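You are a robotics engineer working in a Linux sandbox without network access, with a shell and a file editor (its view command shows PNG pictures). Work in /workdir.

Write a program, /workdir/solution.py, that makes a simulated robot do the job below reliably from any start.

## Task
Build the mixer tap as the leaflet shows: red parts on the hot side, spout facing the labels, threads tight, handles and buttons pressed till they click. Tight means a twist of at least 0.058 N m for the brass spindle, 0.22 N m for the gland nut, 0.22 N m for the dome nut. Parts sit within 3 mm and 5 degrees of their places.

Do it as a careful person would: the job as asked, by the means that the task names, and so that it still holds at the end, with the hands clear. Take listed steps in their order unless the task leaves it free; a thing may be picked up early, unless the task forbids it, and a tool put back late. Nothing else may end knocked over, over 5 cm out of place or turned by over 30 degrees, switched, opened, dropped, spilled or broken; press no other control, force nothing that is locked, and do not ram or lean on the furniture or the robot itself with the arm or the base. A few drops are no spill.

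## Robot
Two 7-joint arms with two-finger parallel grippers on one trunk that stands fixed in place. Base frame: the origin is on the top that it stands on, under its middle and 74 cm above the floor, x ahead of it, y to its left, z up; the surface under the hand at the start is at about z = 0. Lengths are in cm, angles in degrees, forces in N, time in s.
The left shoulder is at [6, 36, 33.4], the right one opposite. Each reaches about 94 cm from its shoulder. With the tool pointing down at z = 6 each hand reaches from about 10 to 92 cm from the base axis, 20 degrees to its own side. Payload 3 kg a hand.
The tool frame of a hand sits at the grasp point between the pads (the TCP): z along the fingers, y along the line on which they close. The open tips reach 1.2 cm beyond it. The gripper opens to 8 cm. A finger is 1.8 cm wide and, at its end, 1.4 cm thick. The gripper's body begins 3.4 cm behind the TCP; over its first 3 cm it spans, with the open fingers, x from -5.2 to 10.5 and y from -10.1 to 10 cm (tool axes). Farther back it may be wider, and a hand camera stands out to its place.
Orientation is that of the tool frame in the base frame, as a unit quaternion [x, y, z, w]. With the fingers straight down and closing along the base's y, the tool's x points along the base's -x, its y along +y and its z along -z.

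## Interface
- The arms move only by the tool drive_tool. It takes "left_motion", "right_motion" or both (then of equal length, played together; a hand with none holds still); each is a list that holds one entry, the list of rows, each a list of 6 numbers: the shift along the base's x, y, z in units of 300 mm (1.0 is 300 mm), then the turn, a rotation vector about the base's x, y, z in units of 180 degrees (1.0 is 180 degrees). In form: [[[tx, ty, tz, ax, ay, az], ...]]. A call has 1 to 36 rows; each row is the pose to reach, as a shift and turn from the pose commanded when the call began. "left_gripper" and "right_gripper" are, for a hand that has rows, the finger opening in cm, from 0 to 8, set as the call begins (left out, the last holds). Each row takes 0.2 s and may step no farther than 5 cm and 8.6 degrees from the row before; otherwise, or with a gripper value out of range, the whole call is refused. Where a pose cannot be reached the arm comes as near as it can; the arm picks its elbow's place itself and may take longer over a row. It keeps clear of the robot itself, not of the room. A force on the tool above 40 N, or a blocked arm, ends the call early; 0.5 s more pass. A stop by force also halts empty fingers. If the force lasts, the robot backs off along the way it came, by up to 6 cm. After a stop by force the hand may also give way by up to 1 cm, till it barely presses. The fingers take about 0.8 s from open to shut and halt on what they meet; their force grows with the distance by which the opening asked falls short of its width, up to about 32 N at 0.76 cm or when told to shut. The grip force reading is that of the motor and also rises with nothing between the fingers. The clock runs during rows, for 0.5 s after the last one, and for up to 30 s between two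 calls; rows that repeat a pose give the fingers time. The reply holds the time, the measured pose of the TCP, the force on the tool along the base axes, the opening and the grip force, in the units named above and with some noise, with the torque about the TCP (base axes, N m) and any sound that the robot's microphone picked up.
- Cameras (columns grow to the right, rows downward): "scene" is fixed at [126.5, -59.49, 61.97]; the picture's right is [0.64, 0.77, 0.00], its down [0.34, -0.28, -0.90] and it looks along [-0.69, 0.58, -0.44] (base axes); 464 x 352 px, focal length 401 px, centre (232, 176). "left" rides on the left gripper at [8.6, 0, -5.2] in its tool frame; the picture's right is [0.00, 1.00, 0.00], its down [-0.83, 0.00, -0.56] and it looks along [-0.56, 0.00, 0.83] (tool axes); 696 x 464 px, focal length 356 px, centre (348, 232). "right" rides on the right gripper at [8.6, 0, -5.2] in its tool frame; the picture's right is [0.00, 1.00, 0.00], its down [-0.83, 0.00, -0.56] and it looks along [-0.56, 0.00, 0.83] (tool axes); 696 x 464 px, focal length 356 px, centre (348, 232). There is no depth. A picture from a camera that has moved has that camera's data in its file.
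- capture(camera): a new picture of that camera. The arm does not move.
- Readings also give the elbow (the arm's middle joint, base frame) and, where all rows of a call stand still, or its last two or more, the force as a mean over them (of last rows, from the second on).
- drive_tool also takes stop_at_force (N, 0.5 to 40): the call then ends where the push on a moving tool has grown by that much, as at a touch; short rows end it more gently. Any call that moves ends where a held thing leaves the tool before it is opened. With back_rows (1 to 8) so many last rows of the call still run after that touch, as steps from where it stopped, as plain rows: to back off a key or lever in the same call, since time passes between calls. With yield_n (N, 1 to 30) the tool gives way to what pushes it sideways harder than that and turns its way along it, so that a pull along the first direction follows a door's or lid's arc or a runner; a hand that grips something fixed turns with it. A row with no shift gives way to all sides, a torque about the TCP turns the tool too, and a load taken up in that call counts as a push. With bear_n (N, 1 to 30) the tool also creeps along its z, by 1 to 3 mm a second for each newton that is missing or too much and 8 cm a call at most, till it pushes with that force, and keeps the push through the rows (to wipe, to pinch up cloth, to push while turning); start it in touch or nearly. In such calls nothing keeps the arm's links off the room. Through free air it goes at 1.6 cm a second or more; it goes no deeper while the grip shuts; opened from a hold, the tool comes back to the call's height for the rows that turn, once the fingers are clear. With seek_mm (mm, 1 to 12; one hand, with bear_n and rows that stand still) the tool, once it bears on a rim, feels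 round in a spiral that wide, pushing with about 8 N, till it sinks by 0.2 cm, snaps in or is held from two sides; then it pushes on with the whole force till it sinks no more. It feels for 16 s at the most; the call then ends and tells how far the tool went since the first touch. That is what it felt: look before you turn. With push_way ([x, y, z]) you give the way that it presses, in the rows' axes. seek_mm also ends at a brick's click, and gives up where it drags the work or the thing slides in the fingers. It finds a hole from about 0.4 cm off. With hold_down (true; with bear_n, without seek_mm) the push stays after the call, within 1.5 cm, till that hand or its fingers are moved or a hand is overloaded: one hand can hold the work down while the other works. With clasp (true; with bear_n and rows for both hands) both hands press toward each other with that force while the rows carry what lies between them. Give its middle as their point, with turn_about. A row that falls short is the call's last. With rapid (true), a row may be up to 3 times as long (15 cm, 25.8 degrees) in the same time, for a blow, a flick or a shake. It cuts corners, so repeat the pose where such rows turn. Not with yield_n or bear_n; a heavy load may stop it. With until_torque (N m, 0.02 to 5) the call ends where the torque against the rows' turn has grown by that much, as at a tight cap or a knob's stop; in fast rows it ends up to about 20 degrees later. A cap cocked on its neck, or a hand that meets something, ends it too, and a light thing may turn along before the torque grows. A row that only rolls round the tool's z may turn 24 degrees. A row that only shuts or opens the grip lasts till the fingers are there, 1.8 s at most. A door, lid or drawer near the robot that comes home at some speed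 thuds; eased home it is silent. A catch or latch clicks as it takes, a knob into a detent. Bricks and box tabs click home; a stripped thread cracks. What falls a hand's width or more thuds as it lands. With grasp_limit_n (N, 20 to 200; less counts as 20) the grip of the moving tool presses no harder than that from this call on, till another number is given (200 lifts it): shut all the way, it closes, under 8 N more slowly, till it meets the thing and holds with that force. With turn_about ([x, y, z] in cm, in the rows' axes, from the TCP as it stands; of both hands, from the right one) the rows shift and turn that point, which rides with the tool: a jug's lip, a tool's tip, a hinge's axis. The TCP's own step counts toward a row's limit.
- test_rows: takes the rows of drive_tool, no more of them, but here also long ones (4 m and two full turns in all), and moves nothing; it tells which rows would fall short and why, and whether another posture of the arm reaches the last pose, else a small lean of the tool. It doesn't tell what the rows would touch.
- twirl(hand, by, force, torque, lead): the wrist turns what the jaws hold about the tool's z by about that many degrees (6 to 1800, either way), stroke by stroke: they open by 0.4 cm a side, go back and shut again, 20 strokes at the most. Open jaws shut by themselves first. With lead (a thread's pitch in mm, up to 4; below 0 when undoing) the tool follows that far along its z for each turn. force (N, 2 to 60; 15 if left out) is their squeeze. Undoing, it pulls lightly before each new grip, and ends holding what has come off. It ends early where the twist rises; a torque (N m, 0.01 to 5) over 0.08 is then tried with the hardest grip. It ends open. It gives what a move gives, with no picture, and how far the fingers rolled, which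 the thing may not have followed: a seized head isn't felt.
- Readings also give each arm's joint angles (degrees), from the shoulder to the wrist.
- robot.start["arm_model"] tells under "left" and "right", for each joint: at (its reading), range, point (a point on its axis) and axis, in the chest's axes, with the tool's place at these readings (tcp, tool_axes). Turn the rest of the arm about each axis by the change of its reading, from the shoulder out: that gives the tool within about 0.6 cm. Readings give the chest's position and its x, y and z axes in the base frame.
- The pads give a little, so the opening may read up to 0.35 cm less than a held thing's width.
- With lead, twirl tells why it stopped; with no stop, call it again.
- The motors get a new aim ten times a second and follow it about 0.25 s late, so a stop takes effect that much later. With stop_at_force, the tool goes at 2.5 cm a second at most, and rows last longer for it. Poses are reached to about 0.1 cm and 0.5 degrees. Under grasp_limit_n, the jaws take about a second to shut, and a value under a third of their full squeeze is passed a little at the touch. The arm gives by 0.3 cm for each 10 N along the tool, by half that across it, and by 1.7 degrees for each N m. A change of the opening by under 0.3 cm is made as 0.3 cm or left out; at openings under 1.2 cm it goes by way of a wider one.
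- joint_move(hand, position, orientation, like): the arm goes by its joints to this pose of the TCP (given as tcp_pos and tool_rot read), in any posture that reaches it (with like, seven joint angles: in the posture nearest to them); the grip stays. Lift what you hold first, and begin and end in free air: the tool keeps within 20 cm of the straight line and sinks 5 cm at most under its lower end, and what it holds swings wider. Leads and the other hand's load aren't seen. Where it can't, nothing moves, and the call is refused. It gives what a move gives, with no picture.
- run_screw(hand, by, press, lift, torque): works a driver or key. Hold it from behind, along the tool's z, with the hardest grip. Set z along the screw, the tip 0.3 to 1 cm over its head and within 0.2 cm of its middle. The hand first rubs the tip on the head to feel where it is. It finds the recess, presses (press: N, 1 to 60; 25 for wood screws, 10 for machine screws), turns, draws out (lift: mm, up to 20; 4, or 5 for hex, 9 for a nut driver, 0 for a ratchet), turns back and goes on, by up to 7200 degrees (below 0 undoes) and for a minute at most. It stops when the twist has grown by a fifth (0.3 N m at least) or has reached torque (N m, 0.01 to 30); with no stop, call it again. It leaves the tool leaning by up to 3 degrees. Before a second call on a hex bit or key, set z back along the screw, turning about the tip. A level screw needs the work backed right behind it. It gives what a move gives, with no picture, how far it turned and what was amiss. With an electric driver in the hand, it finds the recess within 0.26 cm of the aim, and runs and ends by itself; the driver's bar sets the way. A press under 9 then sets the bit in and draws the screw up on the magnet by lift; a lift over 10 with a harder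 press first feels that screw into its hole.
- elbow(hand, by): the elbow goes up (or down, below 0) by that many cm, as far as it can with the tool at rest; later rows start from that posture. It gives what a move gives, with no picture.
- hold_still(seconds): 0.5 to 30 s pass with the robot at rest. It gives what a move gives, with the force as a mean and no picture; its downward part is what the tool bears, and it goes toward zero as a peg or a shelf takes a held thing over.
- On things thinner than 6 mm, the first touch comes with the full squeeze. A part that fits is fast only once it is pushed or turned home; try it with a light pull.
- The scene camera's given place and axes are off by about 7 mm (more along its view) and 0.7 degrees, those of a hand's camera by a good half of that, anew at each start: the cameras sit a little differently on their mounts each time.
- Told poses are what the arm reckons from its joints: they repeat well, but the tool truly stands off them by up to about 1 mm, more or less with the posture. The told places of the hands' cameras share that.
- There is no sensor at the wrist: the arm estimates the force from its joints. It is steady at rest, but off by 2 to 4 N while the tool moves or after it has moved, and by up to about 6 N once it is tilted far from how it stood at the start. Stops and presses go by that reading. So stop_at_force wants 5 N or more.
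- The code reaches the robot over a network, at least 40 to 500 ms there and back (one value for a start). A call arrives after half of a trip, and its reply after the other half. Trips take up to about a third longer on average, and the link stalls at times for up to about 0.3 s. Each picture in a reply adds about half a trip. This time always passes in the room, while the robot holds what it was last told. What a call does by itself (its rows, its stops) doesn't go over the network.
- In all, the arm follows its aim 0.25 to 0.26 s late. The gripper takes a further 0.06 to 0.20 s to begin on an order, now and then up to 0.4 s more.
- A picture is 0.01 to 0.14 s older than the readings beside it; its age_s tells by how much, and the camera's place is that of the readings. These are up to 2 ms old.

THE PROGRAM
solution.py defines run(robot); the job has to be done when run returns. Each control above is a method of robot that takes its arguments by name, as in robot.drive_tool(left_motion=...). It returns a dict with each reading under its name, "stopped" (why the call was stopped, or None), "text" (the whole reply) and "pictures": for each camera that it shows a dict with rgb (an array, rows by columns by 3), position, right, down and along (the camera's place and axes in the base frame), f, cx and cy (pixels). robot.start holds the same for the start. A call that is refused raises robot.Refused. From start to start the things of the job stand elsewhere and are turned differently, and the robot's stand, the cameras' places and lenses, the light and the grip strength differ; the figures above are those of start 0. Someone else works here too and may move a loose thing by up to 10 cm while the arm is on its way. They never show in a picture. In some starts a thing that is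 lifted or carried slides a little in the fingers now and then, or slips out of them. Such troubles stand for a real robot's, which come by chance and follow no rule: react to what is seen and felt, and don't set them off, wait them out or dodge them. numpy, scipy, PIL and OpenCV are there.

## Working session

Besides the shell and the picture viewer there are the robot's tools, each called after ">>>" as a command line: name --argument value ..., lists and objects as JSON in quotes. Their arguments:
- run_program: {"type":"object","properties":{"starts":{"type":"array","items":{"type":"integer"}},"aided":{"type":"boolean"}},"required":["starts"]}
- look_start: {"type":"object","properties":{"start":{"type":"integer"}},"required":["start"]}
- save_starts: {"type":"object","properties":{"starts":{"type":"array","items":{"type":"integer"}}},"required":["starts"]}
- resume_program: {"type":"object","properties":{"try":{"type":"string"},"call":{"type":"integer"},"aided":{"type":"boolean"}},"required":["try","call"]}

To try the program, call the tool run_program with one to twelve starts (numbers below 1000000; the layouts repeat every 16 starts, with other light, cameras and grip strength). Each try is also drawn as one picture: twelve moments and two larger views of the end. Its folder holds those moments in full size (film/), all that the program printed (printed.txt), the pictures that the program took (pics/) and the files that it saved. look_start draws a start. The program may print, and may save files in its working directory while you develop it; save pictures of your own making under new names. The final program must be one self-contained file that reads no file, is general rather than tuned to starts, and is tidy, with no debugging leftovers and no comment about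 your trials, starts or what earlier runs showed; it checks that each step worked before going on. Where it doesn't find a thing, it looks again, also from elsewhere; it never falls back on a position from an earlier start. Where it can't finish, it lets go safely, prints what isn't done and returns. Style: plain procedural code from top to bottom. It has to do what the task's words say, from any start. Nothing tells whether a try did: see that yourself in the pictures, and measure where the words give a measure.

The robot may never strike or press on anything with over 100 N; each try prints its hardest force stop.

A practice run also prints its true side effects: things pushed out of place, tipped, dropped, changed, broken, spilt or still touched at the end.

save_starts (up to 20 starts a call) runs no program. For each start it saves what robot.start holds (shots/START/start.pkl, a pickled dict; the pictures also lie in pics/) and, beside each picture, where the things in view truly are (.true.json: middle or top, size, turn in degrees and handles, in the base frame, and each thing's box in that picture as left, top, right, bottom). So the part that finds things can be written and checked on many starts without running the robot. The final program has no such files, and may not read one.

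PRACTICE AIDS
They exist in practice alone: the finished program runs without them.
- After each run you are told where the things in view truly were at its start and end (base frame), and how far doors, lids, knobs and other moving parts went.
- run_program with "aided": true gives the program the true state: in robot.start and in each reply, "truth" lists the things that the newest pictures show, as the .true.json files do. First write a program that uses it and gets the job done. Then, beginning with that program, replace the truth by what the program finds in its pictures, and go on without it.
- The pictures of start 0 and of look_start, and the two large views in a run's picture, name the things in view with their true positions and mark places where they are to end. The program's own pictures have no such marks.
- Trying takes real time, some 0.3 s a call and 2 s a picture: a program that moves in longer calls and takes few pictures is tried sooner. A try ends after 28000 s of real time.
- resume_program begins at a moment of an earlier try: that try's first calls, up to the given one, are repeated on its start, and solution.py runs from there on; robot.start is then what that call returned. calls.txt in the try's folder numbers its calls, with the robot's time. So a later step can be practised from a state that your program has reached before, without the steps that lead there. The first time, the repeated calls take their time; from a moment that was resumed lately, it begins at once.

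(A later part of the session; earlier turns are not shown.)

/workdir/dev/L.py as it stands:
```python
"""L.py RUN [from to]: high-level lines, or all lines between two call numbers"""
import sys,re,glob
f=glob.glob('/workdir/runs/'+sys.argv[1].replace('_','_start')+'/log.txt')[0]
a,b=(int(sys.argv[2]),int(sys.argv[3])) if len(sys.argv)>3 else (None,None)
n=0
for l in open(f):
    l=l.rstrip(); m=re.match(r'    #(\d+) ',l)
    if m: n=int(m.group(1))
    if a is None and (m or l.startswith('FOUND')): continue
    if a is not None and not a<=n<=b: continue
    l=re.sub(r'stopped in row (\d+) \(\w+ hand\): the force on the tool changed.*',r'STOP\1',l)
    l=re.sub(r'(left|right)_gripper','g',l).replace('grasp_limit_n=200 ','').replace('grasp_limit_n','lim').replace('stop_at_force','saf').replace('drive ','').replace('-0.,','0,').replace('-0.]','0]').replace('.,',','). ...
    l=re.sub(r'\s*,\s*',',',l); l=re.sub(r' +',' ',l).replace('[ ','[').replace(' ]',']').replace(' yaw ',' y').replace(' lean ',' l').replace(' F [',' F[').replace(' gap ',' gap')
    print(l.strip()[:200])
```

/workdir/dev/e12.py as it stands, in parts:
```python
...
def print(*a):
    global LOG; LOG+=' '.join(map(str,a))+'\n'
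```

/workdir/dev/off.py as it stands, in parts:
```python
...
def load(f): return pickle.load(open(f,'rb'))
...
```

```bash
cd /workdir; cat src/e_clear.py; cat dev/ed.py; cat dev/off.py
```

```text
# ---------------------------------------------------------------- keeping clear

def block(xs, ys, zs):
    """Points that fill a box."""
    spans = [np.linspace(a, b, int(abs(b - a) / 1.4) + 2) for a, b in (xs, ys, zs)]
    return np.stack(np.meshgrid(*spans), -1).reshape(-1, 3)


def hand_points(opening):
    """The fingers, palm, camera and wrist in the tool frame, all but the fingertips a little oversize."""
    finger = np.vstack([block((-0.9, 0.9), (0, 1.4), (-0.9, TIP)), block((-1, 1), (0.4, 2.9), (-3.4, -2.6))])
    finger = finger + [0, opening / 2, 0]
    return np.vstack([finger, finger * [1, -1, 1], block((-2.1, 2.1), (-10.2, 10.2), (-3.2, -3.1)),
                      block((7.4, 10.6), (-1.5, 1.5), (-4.1, -4.0)), block((-5.3, 7.4), (-1.6, 1.6), (-4.8, -4.7)),
                      ring(6, -9, np.arange(0, 360, 20)), ring(9, -18, np.arange(0, 360, 20))])


def bulk(part):
    """Points on the part's outside, in the frame that its pose is given in."""
    corners = np.array(KINDS[part["kind"]]["outline"])
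    points = [ring(r, h, np.arange(0, 360, 30)) for r, h in corners]
    if part["kind"] == "spout":
        points += [block((u, u + 1), (-0.8, 0.8), (0.7 + u / 5.7, 2.3 + u / 5.7)) for u in range(2, 12)]
        points += [block((12, 14.6), (-1, 1), (0.7, 4.2))]
    return np.vstack(points) @ part["R"].T + part["p"]


def pieces_of(part):
    """The part's bulk in convex pieces."""
    points = bulk(part)
    if part["kind"] != "spout":
        return [points]
    reach = (points - part["p"]) @ part["R"][:, 0]
    return [points[(reach > a) & (reach < b)] for a, b in ((-2, 1.9), (1.9, 3.1), (2.9, 7.1), (6.9, 12.1), (11.9, 15))]


def uprights():
    """Points on the two bosses and the post of the tap, and on the pegs of the mat."""
    pins = [(*SITES[site][:2], radius, top, COLLAR)
            for site, radius, top in (("hot", 1.4, RIM), ("cold", 1.4, RIM), ("post", 1.1, POST))]
    return [np.vstack([ring(radius, z, np.arange(0, 360, 30)) for z in (foot, top)]) + on_body("right", (x, y, 0))
            for x, y, radius, top, foot in pins + [(*peg, MAT) for peg in PEGS]]


def cells(points):
    """Where points lie on a map of the table, 4 cells to the cm."""
    return np.int32(np.round((points[..., :2] - [0, -80]) * 4))


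def stamp(chart, points):
    layer = cv2.fillConvexPoly(np.zeros_like(chart), cv2.convexHull(cells(points)), float(points[:, 2].max()))
    np.maximum(chart, layer, out=chart)


def height_at(chart, points):
    x, y = np.moveaxis(cells(points), -1, 0)
    return chart[np.clip(y, 0, chart.shape[0] - 1), np.clip(x, 0, chart.shape[1] - 1)]


def fixture_map():
    """How high the mat, the board with its rails and the tap's bar with its collars stand."""
    chart = np.zeros((640, 400), np.float32)
    p, R = body["right"][0] * [1, 1, 0], turn(UP, heading(body["right"][1][:, 0]))
    tops = [block(xs, ys, (top, top)) for xs, ys, top in (
        ((-11, 21), (-38, 38), MAT), ((-6, 6), (-5.6, 5.6), BOARD), ((-4.9, 4.9), (-14.8, 14.8), BOARD),
        ((-2.3, 2.3), (-12.3, 12.3), BAR), PAD)]
    for top in tops + [ring(1.9, COLLAR, np.arange(0, 360, 30)) + site for site in SITES.values()]:
        stamp(chart, top @ R.T + p)
    return chart


def leaflet_map():
    ahead, beside, _ = np.moveaxis((level_plane(TABLE) - leaflet["foot"]) @ leaflet["R"], -1, 0)
    return np.float32(np.clip((0.5 - ahead) * 2.1, 0, 28) * (abs(beside) < 22))


def obstacle_map(*skip):
    """How high everything stands, but for the parts to skip and those in the hands."""
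    chart = fixture_map()
    standing = [part for part in parts if id(part) not in map(id, skip) and part["state"] not in SIDE]
    for piece in uprights() + [piece for part in standing for piece in pieces_of(part)]:
        stamp(chart, piece)
    for radius, tops in ((0.4, bumps), (0.8, stands)):
        for top in tops:
            stamp(chart, ring(radius, 0, np.arange(0, 360, 60)) + top)
    return np.maximum(chart, leaflet_map())


def widened(chart, margin):
    return cv2.dilate(chart, cv2.getStructuringElement(cv2.MORPH_ELLIPSE, (int(8 * margin) + 1,) * 2))


def intrusion(chart, points, poses):
    """For each pose, how deep the points would reach into what stands on the map."""
    placed = points @ np.array([R.T for _, R in poses]) + np.array([p for p, _ in poses])[:, None]
    return (height_at(chart, placed) - placed[..., 2]).max(1)


def crowding(chart, points, poses):
    """A cost for each pose: 0 with room to spare, over 10 where it would touch something."""
    return sum(weight * np.clip(intrusion(widened(chart, margin), points, poses) * 5, 0, 1)
               for margin, weight in ((0, 20), (0.25, 5), (0.5, 2), (1, 1), (1.75, 0.5)))


def strain(hand, p, R):
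    """A cost that grows as the pose nears the limits of the arm."""
    reach = np.linalg.norm((p - 21 * R[:, 2])[:2] - SHOULDER * [1, SIDE[hand]])
    twist = abs(wrist_angle(hand, p, R) - WRIST_MIDDLE)
    return 4 * max(0, reach - 75.5) + max(0, 27 - reach) + max(0, twist - 145) / 2


def held(hand):
    return next((part for part in parts if part["state"] == hand), None)


def forget(part):
    parts[:] = [other for other in parts if other is not part]


def travel(robot, hand, p, R, grip=None):
    """Goes to a pose over whatever is in the way, no higher than it has to, and gently into a narrow place."""
    part = held(hand)
    points = np.vstack([hand_points(max(gap(hand), grip or 0))] + ([bulk(part)] if part else []))
    chart = obstacle_map()
    narrow = intrusion(widened(chart, 0.5), points, [(p, R)])[0] > -0.4
    chart = widened(chart, 1.75)
    for _ in range(4):
        p0, R0 = aim[hand]
        for height in np.arange(min(p0[2], p[2]), 40):
            start, end = (p0 + UP * max(0, height - p0[2]), R0), (p + UP * max(0, height - p[2]), R)
            if intrusion(chart, points, [start] + path(hand, start, end, 1.5)).max() < -1.2:
                break
        goals = [start] * 2 * int(height > p0[2]) + [end] * 2 * int(height > p[2]) + [end if narrow else (p, R)]
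        if play(robot, {hand: route(hand, goals, 3.5 if part else 4.8)}, {hand: grip}):
            if not narrow or advance(robot, hand, p, step=0.5) < 0.4:
                return
        if "left the tool" not in str(now["stopped"]):
            break
        check_grip(hand)
    raise Trouble("the %s hand did not get to its place" % hand)


def park(robot, hand):
    """Takes the hand out of the other one's way, and raises its elbow if that has sunk to one side."""
    p, shoulder = np.array([46.0, 47 * SIDE[hand], 30]), SHOULDER * [1, SIDE[hand]]
    if np.linalg.norm(aim[hand][0] - p) > 2:
        travel(robot, hand, p, down())
        sideways = turn(UP, heading(p[:2] - shoulder))[:2, 1]
        if abs((now[hand + "_elbow"][:2] - shoulder) @ sideways) > 8:
            note(robot.elbow(hand=hand, by=30))


def free_place(hand, lean):
    """The pose that puts the held part on the mat, on this hand's side and as far from other things as may be."""
    chart, load = obstacle_map(), bulk(held(hand))
    chart[chart < MAT] = BOARD
    room = np.minimum(cv2.distanceTransform(np.uint8(chart < 1.5), cv2.DIST_L2, 5) / 4,
                      cv2.distanceTransform(np.uint8(chart < 5), cv2.DIST_L2, 5) / 4 - 7)
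    places = np.array([on_body(hand, (x, y * SIDE[hand], MAT)) for x in range(-5, 14) for y in range(18, 35)])
    points, poses, costs = np.vstack([load, hand_points(gap(hand))]), [], []
    for yaw in (0, 90, -90, 180):
        R = down(yaw, lean)
        ways = [(p - UP * (points @ R[2]).min(), R) for p in places]
        costs += list(crowding(obstacle_map(), points, [(p + UP * 0.1, R) for p, _ in ways]) + abs(yaw) / 90
                      + [strain(hand, *way) - height_at(room, way[0] + load @ R.T).min() for way in ways])
        poses += ways
    return poses[np.argmin(costs)]


def sub(f,old,new,count=1):
    f='/workdir/src/'+f; s=open(f).read(); assert old in s,(f,old); open(f,'w').write(s.replace(old,new) if count==0 else s.replace(old,new,count))
def between(f,a,b,new):
    f='/workdir/src/'+f; s=open(f).read(); i=s.index(a); j=s.index(b,i) if b else len(s); open(f,'w').write(s[:i]+new+s[j:])
A,B,C,D,E,F,G,H='a_head.py b_motion.py c_vision.py d_scene.py e_clear.py f_look.py g_handle.py h_steps.py'.split()
"""offline access to the program"""
import sys,glob,pickle,time,os
sys.path.insert(0,'/workdir/dev')
src=''.join(open(f).read() for f in sorted(glob.glob('/workdir/src/[a-z]_*.py')))
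exec(compile(src,'prog','exec'))
np.set_printoptions(suppress=True,linewidth=200,precision=2)
from data import truth_of,things
add_shapes()
def load(f): return pickle.load(open(f,'rb'))
def begin(folder):
    s=load(folder+'/start.pkl'); note(s); parts.clear(); body.clear(); leaflet.clear()
    for h in SIDE:
        tints[h]=np.ones(3); mounts[h]=np.zeros(6)
def V(f,h,d):
    x=load(f); note(x['r']); return view_of(h,x['pic'],d)
def draw(v,items,centre=None,scale=3,half=60):
    cs=project(v,np.asarray(centre if centre is not None else items[0][1]+items[0][2][:,2])).round()
    M=np.array([[scale,0,-(cs[0]-half)*scale],[0,scale,-(cs[1]-half)*scale]],float)
    im=cv2.warpAffine((255*(np.minimum(v['rgb'],255)[:,:,::-1]*(.6+.4*v['free'][...,None])/255)**.8).astype(np.uint8),M,(int(2*half*scale),)*2,flags=cv2.INTER_CUBIC)
    for shape,p,R in items:
        for u in seen_contour(v,shape,p,R,2)[1]:
            u=M@[*u,1]; cv2.circle(im,(int(round(u[0]*4)),int(round(u[1]*4))),4,(255,0,255),-1,shift=2)
    return im
def sheet(t,cols,out='/workdir/v/a.png'):
    t=list(t)
    while len(t)%cols: t.append(np.zeros_like(t[0]))
    cv2.imwrite(out,np.vstack([np.hstack(t[i:i+cols]) for i in range(0,len(t),cols)]))
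PAL=np.array([(60,90,60),(0,0,255),(255,60,0),(0,200,255),(0,0,0),(230,230,230)],np.uint8)
NAME={'swivel spout':'spout','fluted handle':'handle','gland nut':'gland nut','spout seal':'seal','dome nut':'dome nut','brass spindle':'spindle','red jumper valve':'red valve','black jumper valve':'black valve','brass washer':'washer','cone packing':'packing','red index button':'red button','blue index button':'blue button'}
def tmid(part):
    return part['p']+part['R']@[6.4,0,1.6] if part['kind']=='spout' else middle(part)
def nearest_truth(T,part):
    d=[(np.linalg.norm(np.subtract(q['centre'],tmid(part))),q) for q in T if NAME.get(q['name'])==part['kind']]
    return min(d,key=lambda x:x[0]) if d else (99,None)
import json
from PIL import Image
def RUN(r): return '/workdir/runs/'+r.replace('_','_start')
_meta={}; _tints={}
def meta(r):
    if r not in _meta: _meta[r]={m['n']:m for m in load(RUN(r)+'/views.pkl')}
    return _meta[r]
def state(r,n):
    m=meta(r)[n]
    for g in ('mounts','body','leaflet'): globals()[g].clear(); globals()[g].update(m[g])
    parts[:]=[dict(p) for p in m['parts']]
    return m
def W(r,n,d=None):
    """the view of call n in run r (sets the state of that moment)"""
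    m=state(r,n); h=m['hand']; f=sorted(glob.glob(RUN(r)+'/pics/*.png'),key=lambda f:int(os.path.basename(f).split('_')[0]))[3+list(meta(r)).index(n)][:-4]
    pic=json.load(open(f+'.json')); pic['rgb']=np.array(Image.open(f+'.png').convert('RGB'))
    now[h+'_finger_gap']=m['gap']
    R=Rotation.from_matrix(np.c_[pic['right'],pic['down'],pic['along']]).as_matrix()@MOUNT_AXES.T
    now[h+'_tcp_pos']=m['tcp'] if 'tcp' in m else np.array(pic['position'])-R@MOUNT-m['bias'][h]
    now[h+'_tool_rot']=Rotation.from_matrix(R).as_quat()
    for k in SIDE: now.setdefault(k+'_joint angles',[0]*7)
    if r not in _tints:
        _tints[r]=dict(left=np.ones(3),right=np.ones(3)); first=SV(r,0)
        if 'NOWB' not in os.environ:
            for k in SIDE: balance([v for v in first if v['hand']==k])
        _tints[r]=dict(tints); return W(r,n,d)
    tints.update(_tints[r]); v=view_of(h,pic,d or m['d'])
    return v

def SV(r,first): 
    ns=[n for n in meta(r) if n>=first][:12]; return [W(r,n) for n in ns]
def alltruth(r,first):
    T={}
    for n in [n for n in meta(r) if n>=first][:12]:
        for q in meta(r)[n]['truth']:
            if q['name'] in NAME: T[(q['name'],tuple(np.round(q['centre'])))]=q
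    return list(T.values())
```

```bash
cd /workdir; cat > dev/tq.py <<'EOF'
"""tq.py RUN name-part [from to]: the truth about a thing at each picture"""
import sys,pickle
r='/workdir/runs/'+sys.argv[1].replace('_','_start')
a,b=(int(sys.argv[3]),int(sys.argv[4])) if len(sys.argv)>3 else (0,9999)
last=None
for m in pickle.load(open(r+'/views.pkl','rb')):
    if a<=m['n']<=b:
        t=[(q['centre'],q.get('tilt')) for q in m['truth'] if sys.argv[2] in q['name'] and 'centre' in q]
        if t!=last: print(m['n'],m['hand'],t)
        last=t
EOF
python dev/tq.py 030_82 seal 415 560; grep -n "" runs/030_start82/calls.txt | sed -n '470,490p' | cut -c1-200
```

```text
418 right [([67.0, -40.0, 2.2], 0)]
431 left [([66.9, -40.0, 2.2], 0)]
458 right [([50.6, -5.9, 12.0], 1)]
485 right [([58.5, 1.0, 1.2], 0)]
470:470 1196.6 s drive_tool
471:471 1197.6 s drive_tool
472:472 1198.9 s drive_tool
473:473 1199.7 s drive_tool
474:474 1204.0 s drive_tool
475:475 1205.1 s drive_tool
476:476 1206.7 s drive_tool
477:477 1209.7 s drive_tool
478:478 1210.5 s drive_tool
479:479 1211.3 s drive_tool
480:480 1212.0 s drive_tool
481:481 1215.9 s drive_tool
482:482 1217.0 s drive_tool
483:483 1218.0 s drive_tool
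484:484 1220.2 s drive_tool
485:485 1220.3 s capture
486:486 1223.4 s drive_tool
487:487 1223.5 s capture
488:488 1231.1 s drive_tool
489:489 1233.3 s drive_tool
490:490 1234.7 s drive_tool
```

View /workdir/runs/030_start82/film.png

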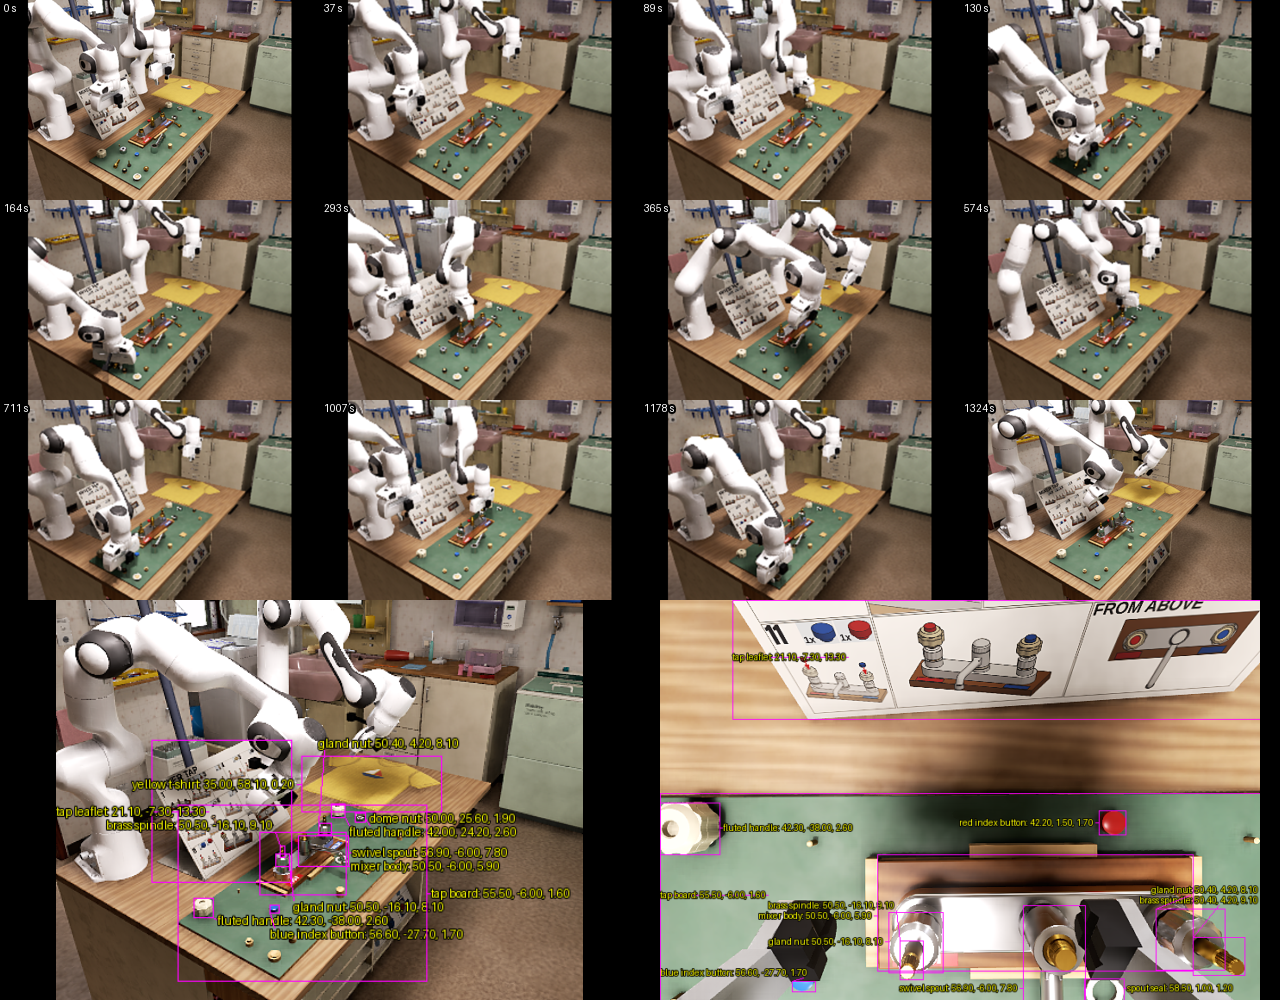

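```bash
cd /workdir; python dev/L.py 030_85 | cut -c1-170 | sed -n '8,80p'
```

```text
INHAND #59 0. [-0.01,-0.,3.59] [0,0,-1] red valve [50.57,-16.18,8.92] tilt 0 hd 0 sc 1.04 T-m [-0.07,-0.02,-0.02] tilt 0
IN red valve foot 5.94
FEEL red valve left 0.15
DONE red valve hot t128 #68 cpu 108
LOCATE #73 True black valve [52.21,-29.53,0.9] tilt 0 hd -104 sc 1.06 T-m [-0.01,0.03,0.0] tilt 0
PICK right fit cost 5 gap0.46 [-0.04,-0.,3.52] [0,0,-1]
INHAND #79 0. [-0.04,-0.,3.52] [0,0,-1] black valve [50.54,4.15,8.96] tilt 0 hd 90 sc 1.06 T-m [-0.04,0.05,0.04] tilt 0
IN black valve foot 5.90
FEEL black valve right 0.07
DONE black valve cold t164 #88 cpu 109
LOCATE #92 True spindle [43.33,-33.11,1.99] tilt 96 hd 116 sc 1.08 T-m [-0.05,0.02,0.01] tilt 96
PICK right shift cost 23 gap5.78 [0.15,2.88,0.38] [0.03,-0.99,0.1]
!! TROUBLE fit_part the spindle slipped in the fingers
LOCATE #105 True spindle [69.83,17.63,1.99] tilt 96 hd 72 sc 0.73 T-m [0.18,-0.07,0.01] tilt 96
PICK left pass cost 8 gap1.82 [0.21,-0.,0.25] [-0.99,0.,0.1]
INHAND #112 0. [0.21,-0.,0.25] [-0.99,0.,0.1] spindle [56.99,2.94,26.72] tilt 45 hd -90 sc 0.73 T-m [-0.09,-0.09,0.02] tilt 45
INHAND #121 0. [0.,-0.,5.24] [0,0,-1] spindle [50.52,-16.16,9.89] tilt 0 hd -137 sc 0.73 T-m [-0.11,-0.03,0.01] tilt 1
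IN spindle foot 7.09
FEEL spindle right 0.09
DONE spindle hot t358 #135 cpu 116
SCORES sea0.95 han1.05 han0.91 gla0.90 gla0.88 spo0.81 dom0.84 was1.11 was1.06 pac1.01 pac0.96 red1.10 blu1.05 spi0.79 MISSING [] cpu 127
LOCATE #159 True spindle [41.69,-33.24,1.99] tilt 96 hd 24 sc 0.89 T-m [0.07,-0.02,0.01] tilt 96
PICK right pass cost 5 gap1.86 [1.2,-0.,0.92] [-0.97,0.,-0.24]
INHAND #165 0. [1.2,-0.,0.92] [-0.97,0.,-0.24] spindle [57.01,-3.53,25.63] tilt 45 hd 90 sc 0.89 T-m [-0.03,0.07,0.02] tilt 45
INHAND #174 0. [-0.02,-0.,5.18] [0,0,-1] spindle [50.53,4.17,9.82] tilt 0 hd -145 sc 0.89 T-m [-0.11,-0.06,0.08] tilt 1
IN spindle foot 7.15
FEEL spindle left 0.14
DONE spindle cold t541 #188 cpu 131
LOCATE #193 True washer [66.97,-33.54,2.1] tilt 0 hd 105 sc 0.97 T-m [0.03,0.04,0.0] tilt 0
PICK right fit cost 6 gap2.36 [0.,-0.,0.58] [0,0,-1]
INHAND #199 0. [0.,-0.,0.58] [0,0,-1] washer [50.47,-16.12,13.18] tilt 0 hd -58 sc 0.97 T-m [0.03,0.02,0.02] tilt 0
IN washer foot 8.93
FEEL washer right 0.10
DONE washer hot t577 #208 cpu 132
LOCATE #213 True washer [67.01,21.54,1.94] tilt 0 hd 81 sc 1.01 T-m [-0.01,-0.04,0.16] tilt 0
PICK left fit cost 6 gap2.39 [-0.02,-0.,0.6] [0,0,-1]
INHAND #219 0. [-0.02,-0.,0.6] [0,0,-1] washer [50.42,4.18,13.14] tilt 0 hd 90 sc 1.01 T-m [-0.02,0.02,0.06] tilt 0
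IN washer foot 8.94
FEEL washer left 0.14
DONE washer cold t614 #228 cpu 133
LOCATE #233 True packing [59.48,-40.02,1.82] tilt 0 hd -149 sc 0.92 T-m [0.02,0.02,0.08] tilt 0
PICK right fit cost 5 gap2.28 [0.04,-0.,0.71] [0,0,-1]
INHAND #239 0. [0.04,-0.,0.71] [0,0,-1] packing [50.49,-16.1,13.19] tilt 0 hd 0 sc 0.92 T-m [0.01,0.0,0.01] tilt 0
IN packing foot 10.74
FEEL packing right 0.07
DONE packing hot t652 #249 cpu 134
LOCATE #254 True packing [59.45,28.05,1.9] tilt 0 hd -118 sc 0.93 T-m [0.05,-0.05,0.0] tilt 0
PICK left fit cost 5 gap2.28 [0.02,0.,0.71] [0,0,-1]
INHAND #260 0. [0.02,0.,0.71] [0,0,-1] packing [50.43,4.2,13.18] tilt 0 hd 90 sc 0.93 T-m [0.07,0.0,-0.18] tilt 11
IN packing foot 11.16
FEEL packing left 0.11
DONE packing cold t692 #271 cpu 136
LOCATE #277 True gland nut [57.78,-31.63,0.85] tilt 0 hd 53 sc 0.92 T-m [0.02,0.03,0.05] tilt 0
PICK right fit cost 5 gap3.69 [0.01,0.,1.92] [0,0,-1]
INHAND #283 0. [0.01,0.,1.92] [0,0,-1] gland nut [50.47,-16.17,13.18] tilt 0 hd 45 sc 0.92 T-m [0.03,0.07,0.02] tilt 0
IN gland nut foot 7.54
FEEL gland nut right 0.10
DONE gland nut hot t846 #298 cpu 137
LOCATE #303 True gland nut [53.47,21.14,0.79] tilt 0 hd 6 sc 0.91 T-m [0.03,-0.04,0.11] tilt 0
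PICK left fit cost 5 gap3.61 [-0.07,0.,1.95] [0,0,-1]
INHAND #309 0. [-0.07,0.,1.95] [0,0,-1] gland nut [50.45,4.17,13.18] tilt 0 hd -90 sc 0.91 T-m [0.05,0.03,-0.28] tilt 0
INHAND #316 0. [-0.07,0.,1.95] [0,0,-1] gland nut [50.5,4.2,13.17] tilt 0 hd 135 sc 0.91 T-m [0.01,0.0,-0.37] tilt 3
INHAND #322 0. [-0.07,0.,1.95] [0,0,-1] gland nut [50.48,4.16,13.16] tilt 0 hd -135 sc 0.91 T-m [0.03,-0.05,-0.36] tilt 1
!! TROUBLE fit_part the gland nut does not go in
LOCATE #340 False gland nut [50.28,4.48,8.99] tilt 1 hd -90 sc 0.91 T-m [0.12,-0.07,-0.39] tilt 2
SCORES sea0.95 han1.05 han0.91 spo0.81 dom0.84 red1.10 blu1.05 MISSING ['gland nut'] cpu 172
SCORES sea0.95 han1.05 han0.91 spo0.81 dom0.84 red1.10 blu1.05 MISSING ['gland nut'] cpu 209
SCORES sea0.95 han1.05 han0.91 spo0.81 dom0.84 red1.10 blu1.05 MISSING ['gland nut'] cpu 241
SCORES sea0.95 han1.05 han0.91 spo0.81 dom0.84 red1.10 blu1.05 MISSING ['gland nut'] cpu 275
!! TROUBLE fit_part no gland nut is to be seen
```

```bash
cd /workdir; python dev/L.py 030_87 195 216 | cut -c1-170 | grep -v FOUND; python dev/L.py 030_87 | tail -12 | cut -c1-170;  python dev/tq.py 030_87 washer 190 500
```

```text
#196 t598 l g=3.49 [66.88,21.49,5.72] y-0 l0 F[-1,1,0] gap3.47 E-15
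#197 t601 l saf=6 [66.86,21.45,2.7] y-0 l0 F[-1,1,1] gap3.47 E-15
#198 t602 l lim=20 g=0.0 [66.86,21.44,2.72] y-0 l0 F[-1,1,1] gap2.42 E-15
#199 t605 l saf=10 [66.91,21.45,5.1] y-0 l0 F[-1,0,0] gap2.42 E-15
PICK left fit cost 6 gap2.42 [-0.03,0.,0.62] [0,0,-1]
#200 t608 l [50.37,4.17,14.14] y0 l0 F[-2,0,1] gap2.42 E-14
INHAND #201 0. [-0.03,0.,0.62] [0,0,-1] washer [50.4,4.17,13.52] tilt 0 hd 45 sc 1.09 T-m [0.1,0.03,-0.02] tilt 0
#202 t610 l [50.39,4.16,13.73] y0 l0 F[0,0,2] gap2.42 E-14
#203 t614 l saf=6 [50.42,4.14,11.24] y0 l0 F[-2,0,0] gap2.40 E-15 STOP13
#204 t615 l saf=6 [50.42,4.17,11.08] y0 l0 F[-1,0,1] gap2.41 E-15 STOP3
#205 t616 l saf=6 [50.43,4.18,11.07] y0 l0 F[-1,0,0] gap2.41 E-15 STOP2
IN washer foot 10.18
#206 t617 l g=3.61 [50.42,4.18,11.07] y0 l0 F[-1,0,0] gap3.61 E-15
#207 t619 l [50.39,4.2,14.47] y0 l0 F[0,0,0] gap3.61 E-15
#208 t620 l g=1.6 [50.44,4.11,14.45] y0 l0 F[0,1,0] gap1.61 E-15
#209 t621 l g=1.6 [50.44,4.11,14.45] y0 l0 F[0,1,0] gap1.61 E-15
#210 t624 l saf=6 [50.38,4.18,12.19] y0 l0 F[-1,2,1] gap1.61 E-15 STOP8
#211 t626 l saf=6 [50.42,4.18,9.27] y0 l0 F[-1,1,0] gap1.61 E-16 STOP8
#212 t628 l saf=6 [50.42,4.17,9.27] y0 l0 F[-1,0,1] gap1.61 E-16 STOP1
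!! TROUBLE fit_part the washer is not at its site
#213 t629 l g=2.81 [50.42,4.17,9.26] y0 l0 F[0,0,0] gap2.81 E-16
#214 t631 l [50.4,4.18,13.22] y0 l0 F[-1,0,1] gap2.81 E-15
#215 t635 l [46.02,47.04,29.99] y0 l0 F[-2,0,1] gap2.81 E-11
#216 t636 elbow l by=30 [46.04,47.01,30.] y0 l0 F[-2,0,0] gap2.81 E-5 left hand out of reach,approached as far as the arm can: row 1
FEEL washer right -0.01
DONE washer hot t583 #190 cpu 58
LOCATE #195 True washer [66.89,21.46,2.1] tilt 0 hd 83 sc 1.09 T-m [0.11,0.04,-0.0] tilt 0
PICK left fit cost 6 gap2.42 [-0.03,0.,0.62] [0,0,-1]
INHAND #201 0. [-0.03,0.,0.62] [0,0,-1] washer [50.4,4.17,13.52] tilt 0 hd 45 sc 1.09 T-m [0.1,0.03,-0.02] tilt 0
IN washer foot 10.18
!! TROUBLE fit_part the washer is not at its site
SCORES sea1.03 han1.01 han0.96 gla0.98 gla0.96 spo0.84 dom1.08 pac1.05 pac1.01 red1.11 blu1.15 MISSING ['washer'] cpu 76
SCORES sea1.03 han1.01 han0.96 gla0.98 gla0.96 spo0.84 dom1.08 pac1.05 pac1.01 red1.11 blu1.15 MISSING ['washer'] cpu 90
SCORES sea1.03 han1.01 han0.96 gla0.98 gla0.96 spo0.84 dom1.08 pac1.05 pac1.01 red1.11 blu1.15 MISSING ['washer'] cpu 104
SCORES sea1.03 han1.01 han0.96 gla0.98 gla0.96 spo0.84 dom1.08 pac1.05 pac1.01 red1.11 blu1.15 MISSING ['washer'] cpu 121
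!! TROUBLE fit_part no washer is to be seen
193 left [([50.5, -16.1, 8.0], 0), ([67.0, 21.5, 2.2], 0)]
201 left [([50.5, -16.1, 8.0], 0), ([50.5, 4.2, 13.6], 0)]
218 left [([50.5, -16.1, 8.0], 0), ([50.5, 4.2, 8.0], 0)]
224 left [([50.5, -16.1, 8.0], 0)]
231 right [([50.5, -16.1, 8.0], 0), ([50.5, 4.2, 8.0], 0)]
244 left [([50.5, -16.1, 8.0], 0)]
250 left [([50.5, -16.1, 8.0], 0), ([50.5, 4.2, 8.0], 0)]
265 left [([50.5, -16.1, 8.0], 0)]
272 right [([50.5, -16.1, 8.0], 0), ([50.5, 4.2, 8.0], 0)]
285 left [([50.5, -16.1, 8.0], 0)]
292 right [([50.5, -16.1, 8.0], 0), ([50.5, 4.2, 8.0], 0)]
```

```bash
cd /workdir; for r in 80 82 83 84 85 87 88 90 91 93; do echo == $r; python dev/L.py 030_$r | grep -E "^CAL|FEEL" | awk '/^CAL/{print; next} {printf "%s:%s%s ", substr($2,1,3), substr($(NF-1),1,1), $NF} END{print ""}'; done | cut -c1-400
```

```text
== 80
CAL right True [50.49,-1.01,0.01] [0.07,0.,-0.02] [-0.29,-0.02,0.17,0.15,-0.07,-0.26]
CAL left True [50.49,-0.99,0.01] [-0.,0.01,0.03] [-0.43,-0.17,-0.31,0.05,0.42,0.41]
red:l0.00 bla:r0.02 spi:r0.02 spi:l0.02 was:r0.04 was:l0.01 pac:r0.02 pac:l-0.01 gla:r0.01 gla:l0.01 sea:r3.39 sea:r0.01 spo:r0.07 dom:l0.02 han:r0.01 han:l-0.02 red:l0.06 red:l-0.07 blu:r-0.06 
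== 82
CAL right True [50.54,-5.99,-0.03] [0.04,0.,-0.05] [-0.06,-0.06,0.32,0.06,0.17,0.26]
CAL left True [50.52,-6.,0.03] [-0.06,0.,-0.05] [-0.62,-0.15,0.27,0.3,-0.08,0.1]
red:l0.06 bla:r0.05 spi:l0.03 spi:r0.06 was:r0.09 was:l0.00 pac:r0.04 pac:l0.03 gla:r0.06 gla:l0.04 sea:r0.01 sea:r0.03 
== 83
CAL right True [50.47,-5.95,0.04] [-0.01,0.23,0.14] [0.03,-0.15,-0.1,0.18,0.06,0.18]
CAL left True [50.54,-6.,-0.04] [0.01,0.21,0.1] [-0.14,0.6,0.16,0.54,-0.64,0.11]
red:l0.11 bla:r-0.01 spi:l0.09 spi:r-0.01 was:r-0.00 was:l0.10 pac:r0.01 pac:l0.08 gla:r0.01 gla:l0.09 sea:r3.55 sea:r0.02 spo:r0.06 dom:l0.09 han:l0.08 han:r0.07 han:r-0.03 red:l0.15 red:l0.00 blu:r-0.09 
== 84
CAL right True [50.5,-10.99,-0.02] [0.04,0.,0.02] [-0.47,-0.55,0.11,0.48,0.14,0.06]
CAL left True [50.44,-10.95,-0.07] [0.05,0.,-0.05] [-0.41,-0.01,0.13,-0.01,-0.37,0.26]
red:l0.07 bla:r0.03 spi:l0.06 spi:r0.03 was:r0.08 was:l0.06 pac:r0.03 pac:l0.03 gla:r0.06 gla:l0.05 sea:r3.53 sea:r0.06 spo:r0.13 dom:l0.06 han:r0.02 han:l0.04 red:l-0.02 blu:r-0.02 
== 85
CAL right True [50.52,-5.99,-0.06] [0.07,0.,-0.12] [-0.27,0.27,0.31,0.77,-0.38,-0.52]
CAL left True [50.52,-5.94,-0.15] [0.09,0.,0.14] [-0.4,0.29,0.16,0.14,-0.11,-0.42]
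red:l0.15 bla:r0.07 spi:r0.09 spi:l0.14 was:r0.10 was:l0.14 pac:r0.07 pac:l0.11 gla:r0.10 
== 87
CAL right True [50.52,-5.96,0.06] [0.,0.,-0.02] [-0.35,-0.21,-0.02,0.33,-0.01,-0.44]
CAL left True [50.46,-5.98,0.27] [0.05,-0.,0.21] [0.15,0.24,-0.69,-0.21,-0.26,0.02]
red:l-0.16 bla:r0.00 spi:l-0.18 spi:r-0.03 was:r-0.01 
== 88
CAL right True [50.49,-5.98,-0.04] [0.13,0.,0.02] [-0.31,-0.02,0.24,0.44,-0.15,-0.18]
CAL left True [50.5,-6.01,0.] [0.,-0.,0.04] [-0.15,-0.11,-0.08,-0.23,-0.08,0.]
red:l-0.00 bla:r0.05 spi:l-0.00 spi:r0.06 was:l0.02 was:r0.05 pac:r0.07 pac:l-0.00 gla:r0.09 gla:l0.01 sea:r3.43 sea:r0.09 spo:r0.13 dom:l0.01 han:r0.05 han:l-0.00 red:l-0.04 blu:r-0.04 
== 90
CAL right True [50.41,-5.96,-0.] [-0.,0.3,0.1] [-0.24,0.41,-0.02,0.05,0.35,0.08]
CAL left True [50.51,-5.99,0.02] [0.,0.,0.24] [-0.41,0.54,-0.15,-0.19,0.07,0.41]
red:l0.02 bla:r0.00 spi:l0.02 spi:r0.00 was:r0.00 was:l0.03 pac:r-0.02 pac:l0.01 gla:r-0.02 gla:l0.03 sea:r3.87 sea:r0.00 spo:r0.05 dom:l0.01 han:r-0.04 han:l-0.01 red:l-0.07 blu:r-0.08 
== 91
CAL right True [50.45,-0.99,-0.01] [0.05,-0.,0.04] [-0.42,-0.28,-0.26,0.03,0.11,0.16]
CAL left True [50.55,-1.04,0.15] [-0.08,-0.,0.01] [0.24,-0.24,0.11,-0.24,-0.47,0.04]
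red:l-0.04 bla:r0.07 spi:l-0.05 spi:r0.06 was:r0.09 was:l-0.06 pac:r0.07 pac:l-0.04 gla:r0.06 gla:l-0.06 sea:r4.10 sea:r4.04 sea:r4.20 
== 93
CAL right True [50.52,-10.88,0.07] [0.14,0.,0.14] [-0.16,0.06,-0.25,0.26,-0.04,-0.62]
CAL left True [50.45,-10.95,-0.03] [0.01,0.13,0.06] [-0.5,0.3,0.1,-0.15,0.07,0.11]
red:l0.03 bla:r-0.01 spi:l0.01 spi:r0.01 was:r0.06 was:l0.04 pac:r0.03 pac:l0.02 gla:r0.04 gla:r0.01 sea:r3.03 sea:r0.02 spo:r0.08 dom:l0.02 han:r0.01 han:l0.02 red:l0.03 red:l0.08 blu:l-0.05 
```

```bash
cd /workdir; python dev/L.py 030_85 303 342 | cut -c1-190; python dev/tq.py 030_85 spindle 170 345;python dev/tq.py 030_85 packing 255 345
```

```text
#304 t860 l g=4.7 [53.41,21.1,5.68] y-0 l0 F[1,0,3] gap4.67 E-8
#305 t862 l saf=6 [53.4,21.17,2.72] y-0 l0 F[0,-1,2] gap4.67 E-8
#306 t864 l g=0.0 [53.4,21.18,2.74] y-0 l0 F[0,-1,2] gap3.65 E-8
#307 t866 l saf=10 [53.43,21.19,5.06] y-0 l0 F[0,-2,0] gap3.61 E-8
PICK left fit cost 5 gap3.61 [-0.07,0.,1.95] [0,0,-1]
#308 t869 l [50.38,4.17,15.13] y0 l0 F[1,-2,1] gap3.61 E-5
INHAND #309 0. [-0.07,0.,1.95] [0,0,-1] gland nut [50.45,4.17,13.18] tilt 0 hd -90 sc 0.91 T-m [0.05,0.03,-0.28] tilt 0
#310 t870 l [50.38,4.18,14.78] y0 l0 F[1,-1,1] gap3.61 E-5
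#311 t874 l saf=6 [50.44,4.22,11.04] y0 l0 F[-1,1,3] gap3.61 E-6 STOP17
#312 t876 l saf=6 [50.41,4.18,9.75] y0 l0 F[-2,-1,1] gap3.61 E-7 STOP7
#313 t878 l saf=6 [50.41,4.18,9.75] y0 l0 F[-1,-1,1] gap3.61 E-7 STOP2
#314 t891 l bear_n=9 seek_mm=3 [50.32,4.25,9.72] y0 l0 F[0,0,0] gap3.61 E-6 the left tool went since the first touch: [-0.08,0.06,-0.04] | stopped in row 3 (left hand): it sank and bears aga
#315 t893 l [50.42,4.2,15.12] y0 l0 F[1,1,0] gap3.65 E-5
INHAND #316 0. [-0.07,0.,1.95] [0,0,-1] gland nut [50.5,4.2,13.17] tilt 0 hd 135 sc 0.91 T-m [0.01,0.0,-0.37] tilt 3
#317 t894 l [50.42,4.22,14.66] y0 l0 F[1,0,2] gap3.65 E-5
#318 t897 l saf=6 [50.44,4.13,12.11] y0 l0 F[0,0,1] gap3.65 E-6 STOP13
#319 t899 l saf=6 [50.36,4.11,12.06] y0 l0 F[-1,0,1] gap3.65 E-6 STOP3
#320 t902 l bear_n=9 seek_mm=3 [50.3,4.13,10.84] y-0 l1 F[1,0,2] gap3.65 E-6 the left tool went since the first touch: [-0.09,0.02,-1.22] | stopped in row 3 (left hand): it sank and bears ag
#321 t904 l [50.4,4.15,15.11] y-0 l0 F[0,0,0] gap3.65 E-5
INHAND #322 0. [-0.07,0.,1.95] [0,0,-1] gland nut [50.48,4.16,13.16] tilt 0 hd -135 sc 0.91 T-m [0.03,-0.05,-0.36] tilt 1
#323 t905 l [50.38,4.14,14.72] y-0 l0 F[0,1,2] gap3.65 E-5
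#324 t907 l saf=6 [50.45,4.22,13.33] y-0 l0 F[-1,0,2] gap3.65 E-5 STOP7
#325 t908 l saf=6 [50.38,4.2,13.27] y-0 l0 F[-1,-1,2] gap3.65 E-5 STOP3
#326 t913 l bear_n=9 seek_mm=3 [50.23,4.45,10.94] y0 l1 F[0,-1,1] gap3.65 E-6 the left tool went since the first touch: [-0.15,0.25,-2.33] | stopped in row 3 (left hand): it sank and bears a
!! TROUBLE fit_part the gland nut does not go in
#327 t914 l g=0.0 [50.23,4.45,10.94] y0 l1 F[0,-2,1] gap3.65 E-6
#328 t915 l saf=10 [50.21,4.46,10.94] y-0 l1 F[1,-2,-1] gap3.65 E-5 STOP3
#329 t916 l saf=15 [50.21,4.46,10.94] y0 l1 F[1,-2,-1] gap3.65 E-5
#330 t917 l g=4.85 [50.21,4.46,10.94] y0 l1 F[1,-2,-1] gap4.83 E-5
#331 t919 l [50.26,4.38,14.99] y-0 l1 F[-1,1,2] gap4.83 E-4
#332 t922 l g=8.0 [50.27,5.39,19.] y-90 l0 F[-2,-1,0] gap8.02 E-2
#334 t925 l g=8.0 [49.36,4.46,18.94] y0 l0 F[-1,-1,0] gap8.02 E-3
#336 t928 l g=8.0 [49.67,3.82,18.95] y45 l0 F[0,2,0] gap8.02 E-3
#338 t934 l g=8.0 [50.45,3.82,18.92] y-114 l0 F[0,0,2] gap8.02 E-2
#339 t937 l g=8.0 [50.96,3.85,18.88] y135 l0 F[1,0,0] gap8.02 E-0
LOCATE #340 False gland nut [50.28,4.48,8.99] tilt 1 hd -90 sc 0.91 T-m [0.12,-0.07,-0.39] tilt 2
#341 t944 l [47.57,33.51,26.52] y-70 l0 F[0,1,2] gap8.02 E3
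#342 t946 l [45.95,46.93,29.98] y0 l0 F[1,-1,1] gap8.02 E3
174 left [([50.4, 4.1, 12.8], 1), ([50.4, -16.2, 9.1], 0)]
191 right [([50.4, 4.2, 9.1], 0), ([50.4, -16.1, 9.1], 0)]
301 left [([50.4, 4.1, 9.1], 0), ([50.5, -16.2, 9.1], 0)]
316 left [([50.4, 4.1, 10.1], 2), ([50.4, -16.2, 9.3], 2)]
322 left [([50.4, 4.4, 10.1], 2), ([50.6, -15.9, 9.3], 2)]
260 left [([50.4, -16.1, 8.5], 0), ([50.5, 4.2, 13.4], 11)]
275 right [([50.4, -16.1, 8.5], 0), ([50.4, 4.2, 8.5], 0)]
301 left [([50.5, -16.2, 8.5], 0)]
309 left [([50.5, -16.2, 8.5], 0), ([50.4, 4.2, 8.5], 0)]
316 left [([50.4, -16.2, 8.7], 2), ([50.5, 4.1, 9.5], 2)]
322 left [([50.6, -15.8, 8.7], 2), ([50.3, 4.4, 9.5], 2)]
333 left [([50.6, -15.8, 8.7], 2)]
```

```bash
cd /workdir; python dev/L.py 030_91 305 363 | cut -c1-150; python dev/tq.py 030_91 seal 300 420
```

```text
#305 t967 r [50.4,-0.98,12.5] y45 l0 F[0,-1,0] gap1.77 E-4
#306 t968 r [50.45,-0.91,12.47] y45 l0 F[0,-1,0] gap1.77 E-4
#307 t969 r [50.47,-1.04,12.48] y45 l0 F[0,-1,0] gap1.77 E-4
SETTLE [0.02,-0.05,0.]
#308 t971 r saf=6 [50.42,-0.99,12.09] y45 l0 F[-1,-2,0] gap1.77 E-4 STOP3
#309 t972 r saf=6 [50.41,-0.98,12.08] y45 l0 F[-1,-1,0] gap1.77 E-4 STOP3
#310 t973 r [50.39,-0.99,12.21] y45 l0 F[0,0,0] gap1.77 E-4
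#311 t974 r [50.49,-1.04,12.18] y45 l0 F[0,0,0] gap1.77 E-4
#312 t975 r [50.49,-1.04,12.19] y45 l0 F[0,0,-1] gap1.77 E-4
#313 t976 r [50.47,-0.9,12.2] y45 l0 F[1,0,-1] gap1.77 E-4
SETTLE [-0.08,0.05,-0.04]
#314 t977 r g=3.7 [50.47,-0.9,12.19] y45 l0 F[1,0,0] gap3.66 E-4
#315 t978 r g=4.86 [50.47,-0.9,12.19] y45 l0 F[1,0,0] gap4.87 E-4
RELEASED
#316 t980 r g=4.9 [50.47,-0.9,12.19] y45 l0 F[1,0,0] gap4.87 E-4
#317 t981 r saf=6 [50.49,-0.98,9.86] y45 l0 F[0,0,-2] gap4.87 E-4
#318 t983 r lim=20 g=3.3 [50.45,-0.96,9.88] y45 l0 F[-2,-1,-1] gap3.29 E-4
#319 t984 r [50.43,-1.01,11.04] y45 l0 F[-1,-1,-2] gap3.29 E-4
#320 t986 r g=4.9 [50.44,-1.01,11.03] y45 l0 F[-1,-1,-1] gap4.90 E-4
#321 t987 r [50.43,-0.99,13.68] y45 l0 F[0,2,-3] gap4.90 E-4
#322 t988 r g=2.5 [50.43,-0.98,13.69] y45 l0 F[0,2,-2] gap2.48 E-4
#323 t989 r g=2.5 [50.43,-0.98,13.69] y45 l0 F[0,2,-2] gap2.48 E-4
#324 t992 r saf=6 [50.38,-0.96,11.53] y45 l0 F[-1,-1,1] gap2.48 E-4 STOP7
#325 t993 r saf=6 [50.38,-0.95,11.49] y45 l0 F[0,-1,0] gap2.48 E-4 STOP3
FEEL seal right 4.10
#326 t997 r bear_n=9 [50.25,-1.,10.4] y135 l0 F[-8,-5,8] gap2.70 E-8
#327 t998 r [50.26,-1.01,10.41] y135 l0 F[-9,-4,0] gap2.67 E-8
#328 t1000 r saf=28 [50.36,-1.08,10.33] y135 l0 F[-6,-7,4] gap2.70 E-8 STOP7
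#329 t1001 r [50.37,-1.09,10.35] y135 l0 F[-8,-7,-2] gap2.70 E-8
#330 t1003 r saf=28 [50.41,-1.09,10.32] y135 l0 F[-6,-6,4] gap2.70 E-8 STOP7
#331 t1004 r [50.43,-1.07,10.35] y135 l0 F[-6,-7,-3] gap2.70 E-8
#332 t1006 r saf=28 [50.46,-1.07,10.33] y135 l0 F[-5,-5,4] gap2.73 E-8 STOP7
#333 t1007 r [50.47,-1.07,10.34] y135 l0 F[-6,-7,-3] gap2.70 E-8
#334 t1009 r saf=28 [50.49,-1.08,10.3] y135 l0 F[-4,-6,3] gap2.73 E-8 STOP6
#335 t1010 r [50.49,-1.09,10.32] y135 l0 F[-7,-7,-3] gap2.70 E-8
#336 t1013 r saf=28 [50.51,-1.07,10.3] y135 l0 F[-4,-7,4] gap2.73 E-8 STOP7
#337 t1014 r [50.51,-1.08,10.32] y135 l0 F[-4,-6,-3] gap2.70 E-8
#338 t1016 r saf=28 [50.51,-1.08,10.33] y135 l0 F[-6,-6,5] gap2.67 E-8 STOP7
#339 t1017 r [50.63,-0.82,12.29] y135 l0 F[0,-1,-2] gap2.48 E-8
#340 t1020 r [50.63,-0.88,12.36] y45 l0 F[0,-1,0] gap2.48 E-4
#341 t1021 r [50.6,-0.87,12.96] y45 l0 F[0,0,-1] gap2.48 E-4
#342 t1022 r g=2.5 [50.53,-0.95,12.91] y45 l0 F[0,0,-2] gap2.48 E-4
#343 t1023 r g=2.5 [50.54,-0.94,12.93] y45 l0 F[0,0,-2] gap2.48 E-4
#344 t1025 r saf=6 [50.54,-0.86,11.44] y45 l0 F[0,0,0] gap2.51 E-4 STOP6
#345 t1026 r saf=6 [50.55,-0.85,11.43] y45 l0 F[0,0,1] gap2.48 E-4 STOP2
FEEL seal right 4.04
#346 t1028 r [50.56,-0.92,13.4] y45 l0 F[0,0,-2] gap2.48 E-4
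!! TROUBLE fit_part the seal is not on its seat
#347 t1029 r g=3.68 [50.55,-0.9,13.38] y45 l0 F[1,0,-2] gap3.69 E-4
#348 t1030 r [50.49,-0.88,17.44] y45 l0 F[0,0,-2] gap3.69 E-3
#349 t1032 r [50.43,-0.98,14.78] y-0 l0 F[1,1,1] gap3.69 E-2
#350 t1033 r [50.44,-1.,14.79] y-0 l0 F[1,1,1] gap3.69 E-3
#351 t1035 r g=2.5 [50.46,-0.97,13.02] y-0 l0 F[-1,0,1] gap2.48 E-3
#352 t1036 r g=2.5 [50.46,-0.97,13.02] y-0 l0 F[-1,0,1] gap2.48 E-3
#353 t1038 r saf=6 [50.5,-1.02,11.57] y-0 l0 F[0,0,0] gap2.51 E-3 STOP6
#354 t1039 r saf=6 [50.49,-0.98,11.59] y-0 l0 F[0,0,1] gap2.51 E-3 STOP2
FEEL seal right 4.20
#355 t1040 r g=3.71 [50.49,-1.,11.57] y-0 l0 F[0,0,0] gap3.69 E-3
#356 t1042 r [50.41,-0.95,15.55] y-0 l0 F[2,0,-1] gap3.69 E-2
#357 t1044 r g=4.6 [50.4,-1.02,13.55] y-0 l0 F[1,0,-1] gap4.59 E-3
#358 t1046 r saf=6 [50.45,-0.98,10.49] y-0 l0 F[0,1,-1] gap4.59 E-3
#359 t1053 r lim=20 g=0.0 [50.64,-1.18,10.91] y-0 l0 F[0,-6,8] gap2.48 E-3
#360 t1054 r saf=18 [50.47,-1.04,12.6] y-0 l0 F[1,-2,-2] gap0.59 E-3 stopped in row 7 (right hand): the held thing left the tool; the commanded pose i
#361 t1055 r saf=18 [50.44,-1.02,13.02] y-0 l0 F[2,-1,-1] gap0.00 E-3
!! TROUBLE fit_part the seal slipped in the fingers
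#362 t1056 r lim=20 g=0.0 [50.43,-1.02,13.] y-0 l0 F[2,-1,-1] gap0.00 E-3
#363 t1058 r g=1.2 [50.43,-1.02,12.99] y-0 l0 F[2,0,-1] gap1.21 E-3
302 right [([50.5, -1.0, 12.1], 0)]
367 left [([50.6, -0.8, 9.4], 29)]
```

```bash
cd /workdir; cat src/c_vision.py | sed -n '1,271p' | awk '/^def fit/,0' 
```

```text
def fit(views, shape, p, R, doubt, pivot, reaches=(6, 4, 3, 2), axes=np.eye(3)):
    """Moves a pose till its contours lie on the edges in the views.

    doubt: how far it may shift along and turn about the axes; six more numbers free the camera's mount too.
    """
    doubt = np.array(doubt, float)
    hand = views[0]["hand"]
    mount = mounts[hand].copy()

    def pose(x):
        x = x * doubt
        if len(x) > 6:
            mounts[hand] = mount + x[6:]
        spin = Rotation.from_rotvec(axes @ x[3:6], degrees=True).as_matrix()
        return pivot + spin @ (p - pivot) + axes @ x[:3], spin @ R

    def misfit(x, marks):
        q, Q = pose(x)
        gaps = [clear * ((project(view, points @ Q.T + q) - edge) * normals).sum(1)
                for view, points, normals, edge, clear in marks]
        return np.concatenate(gaps + [x])

    x = np.zeros(len(doubt))
    for reach in reaches:
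        marks = []
        for view in views:
            points, pixels, normals = seen_contour(view, shape, *pose(x))
            marks.append((view, points, normals, *nearest_edges(view, pixels, normals, reach)))
        x = least_squares(misfit, x, args=(marks,), loss="cauchy", f_scale=reach / 4, max_nfev=8).x
    return pose(x)
```

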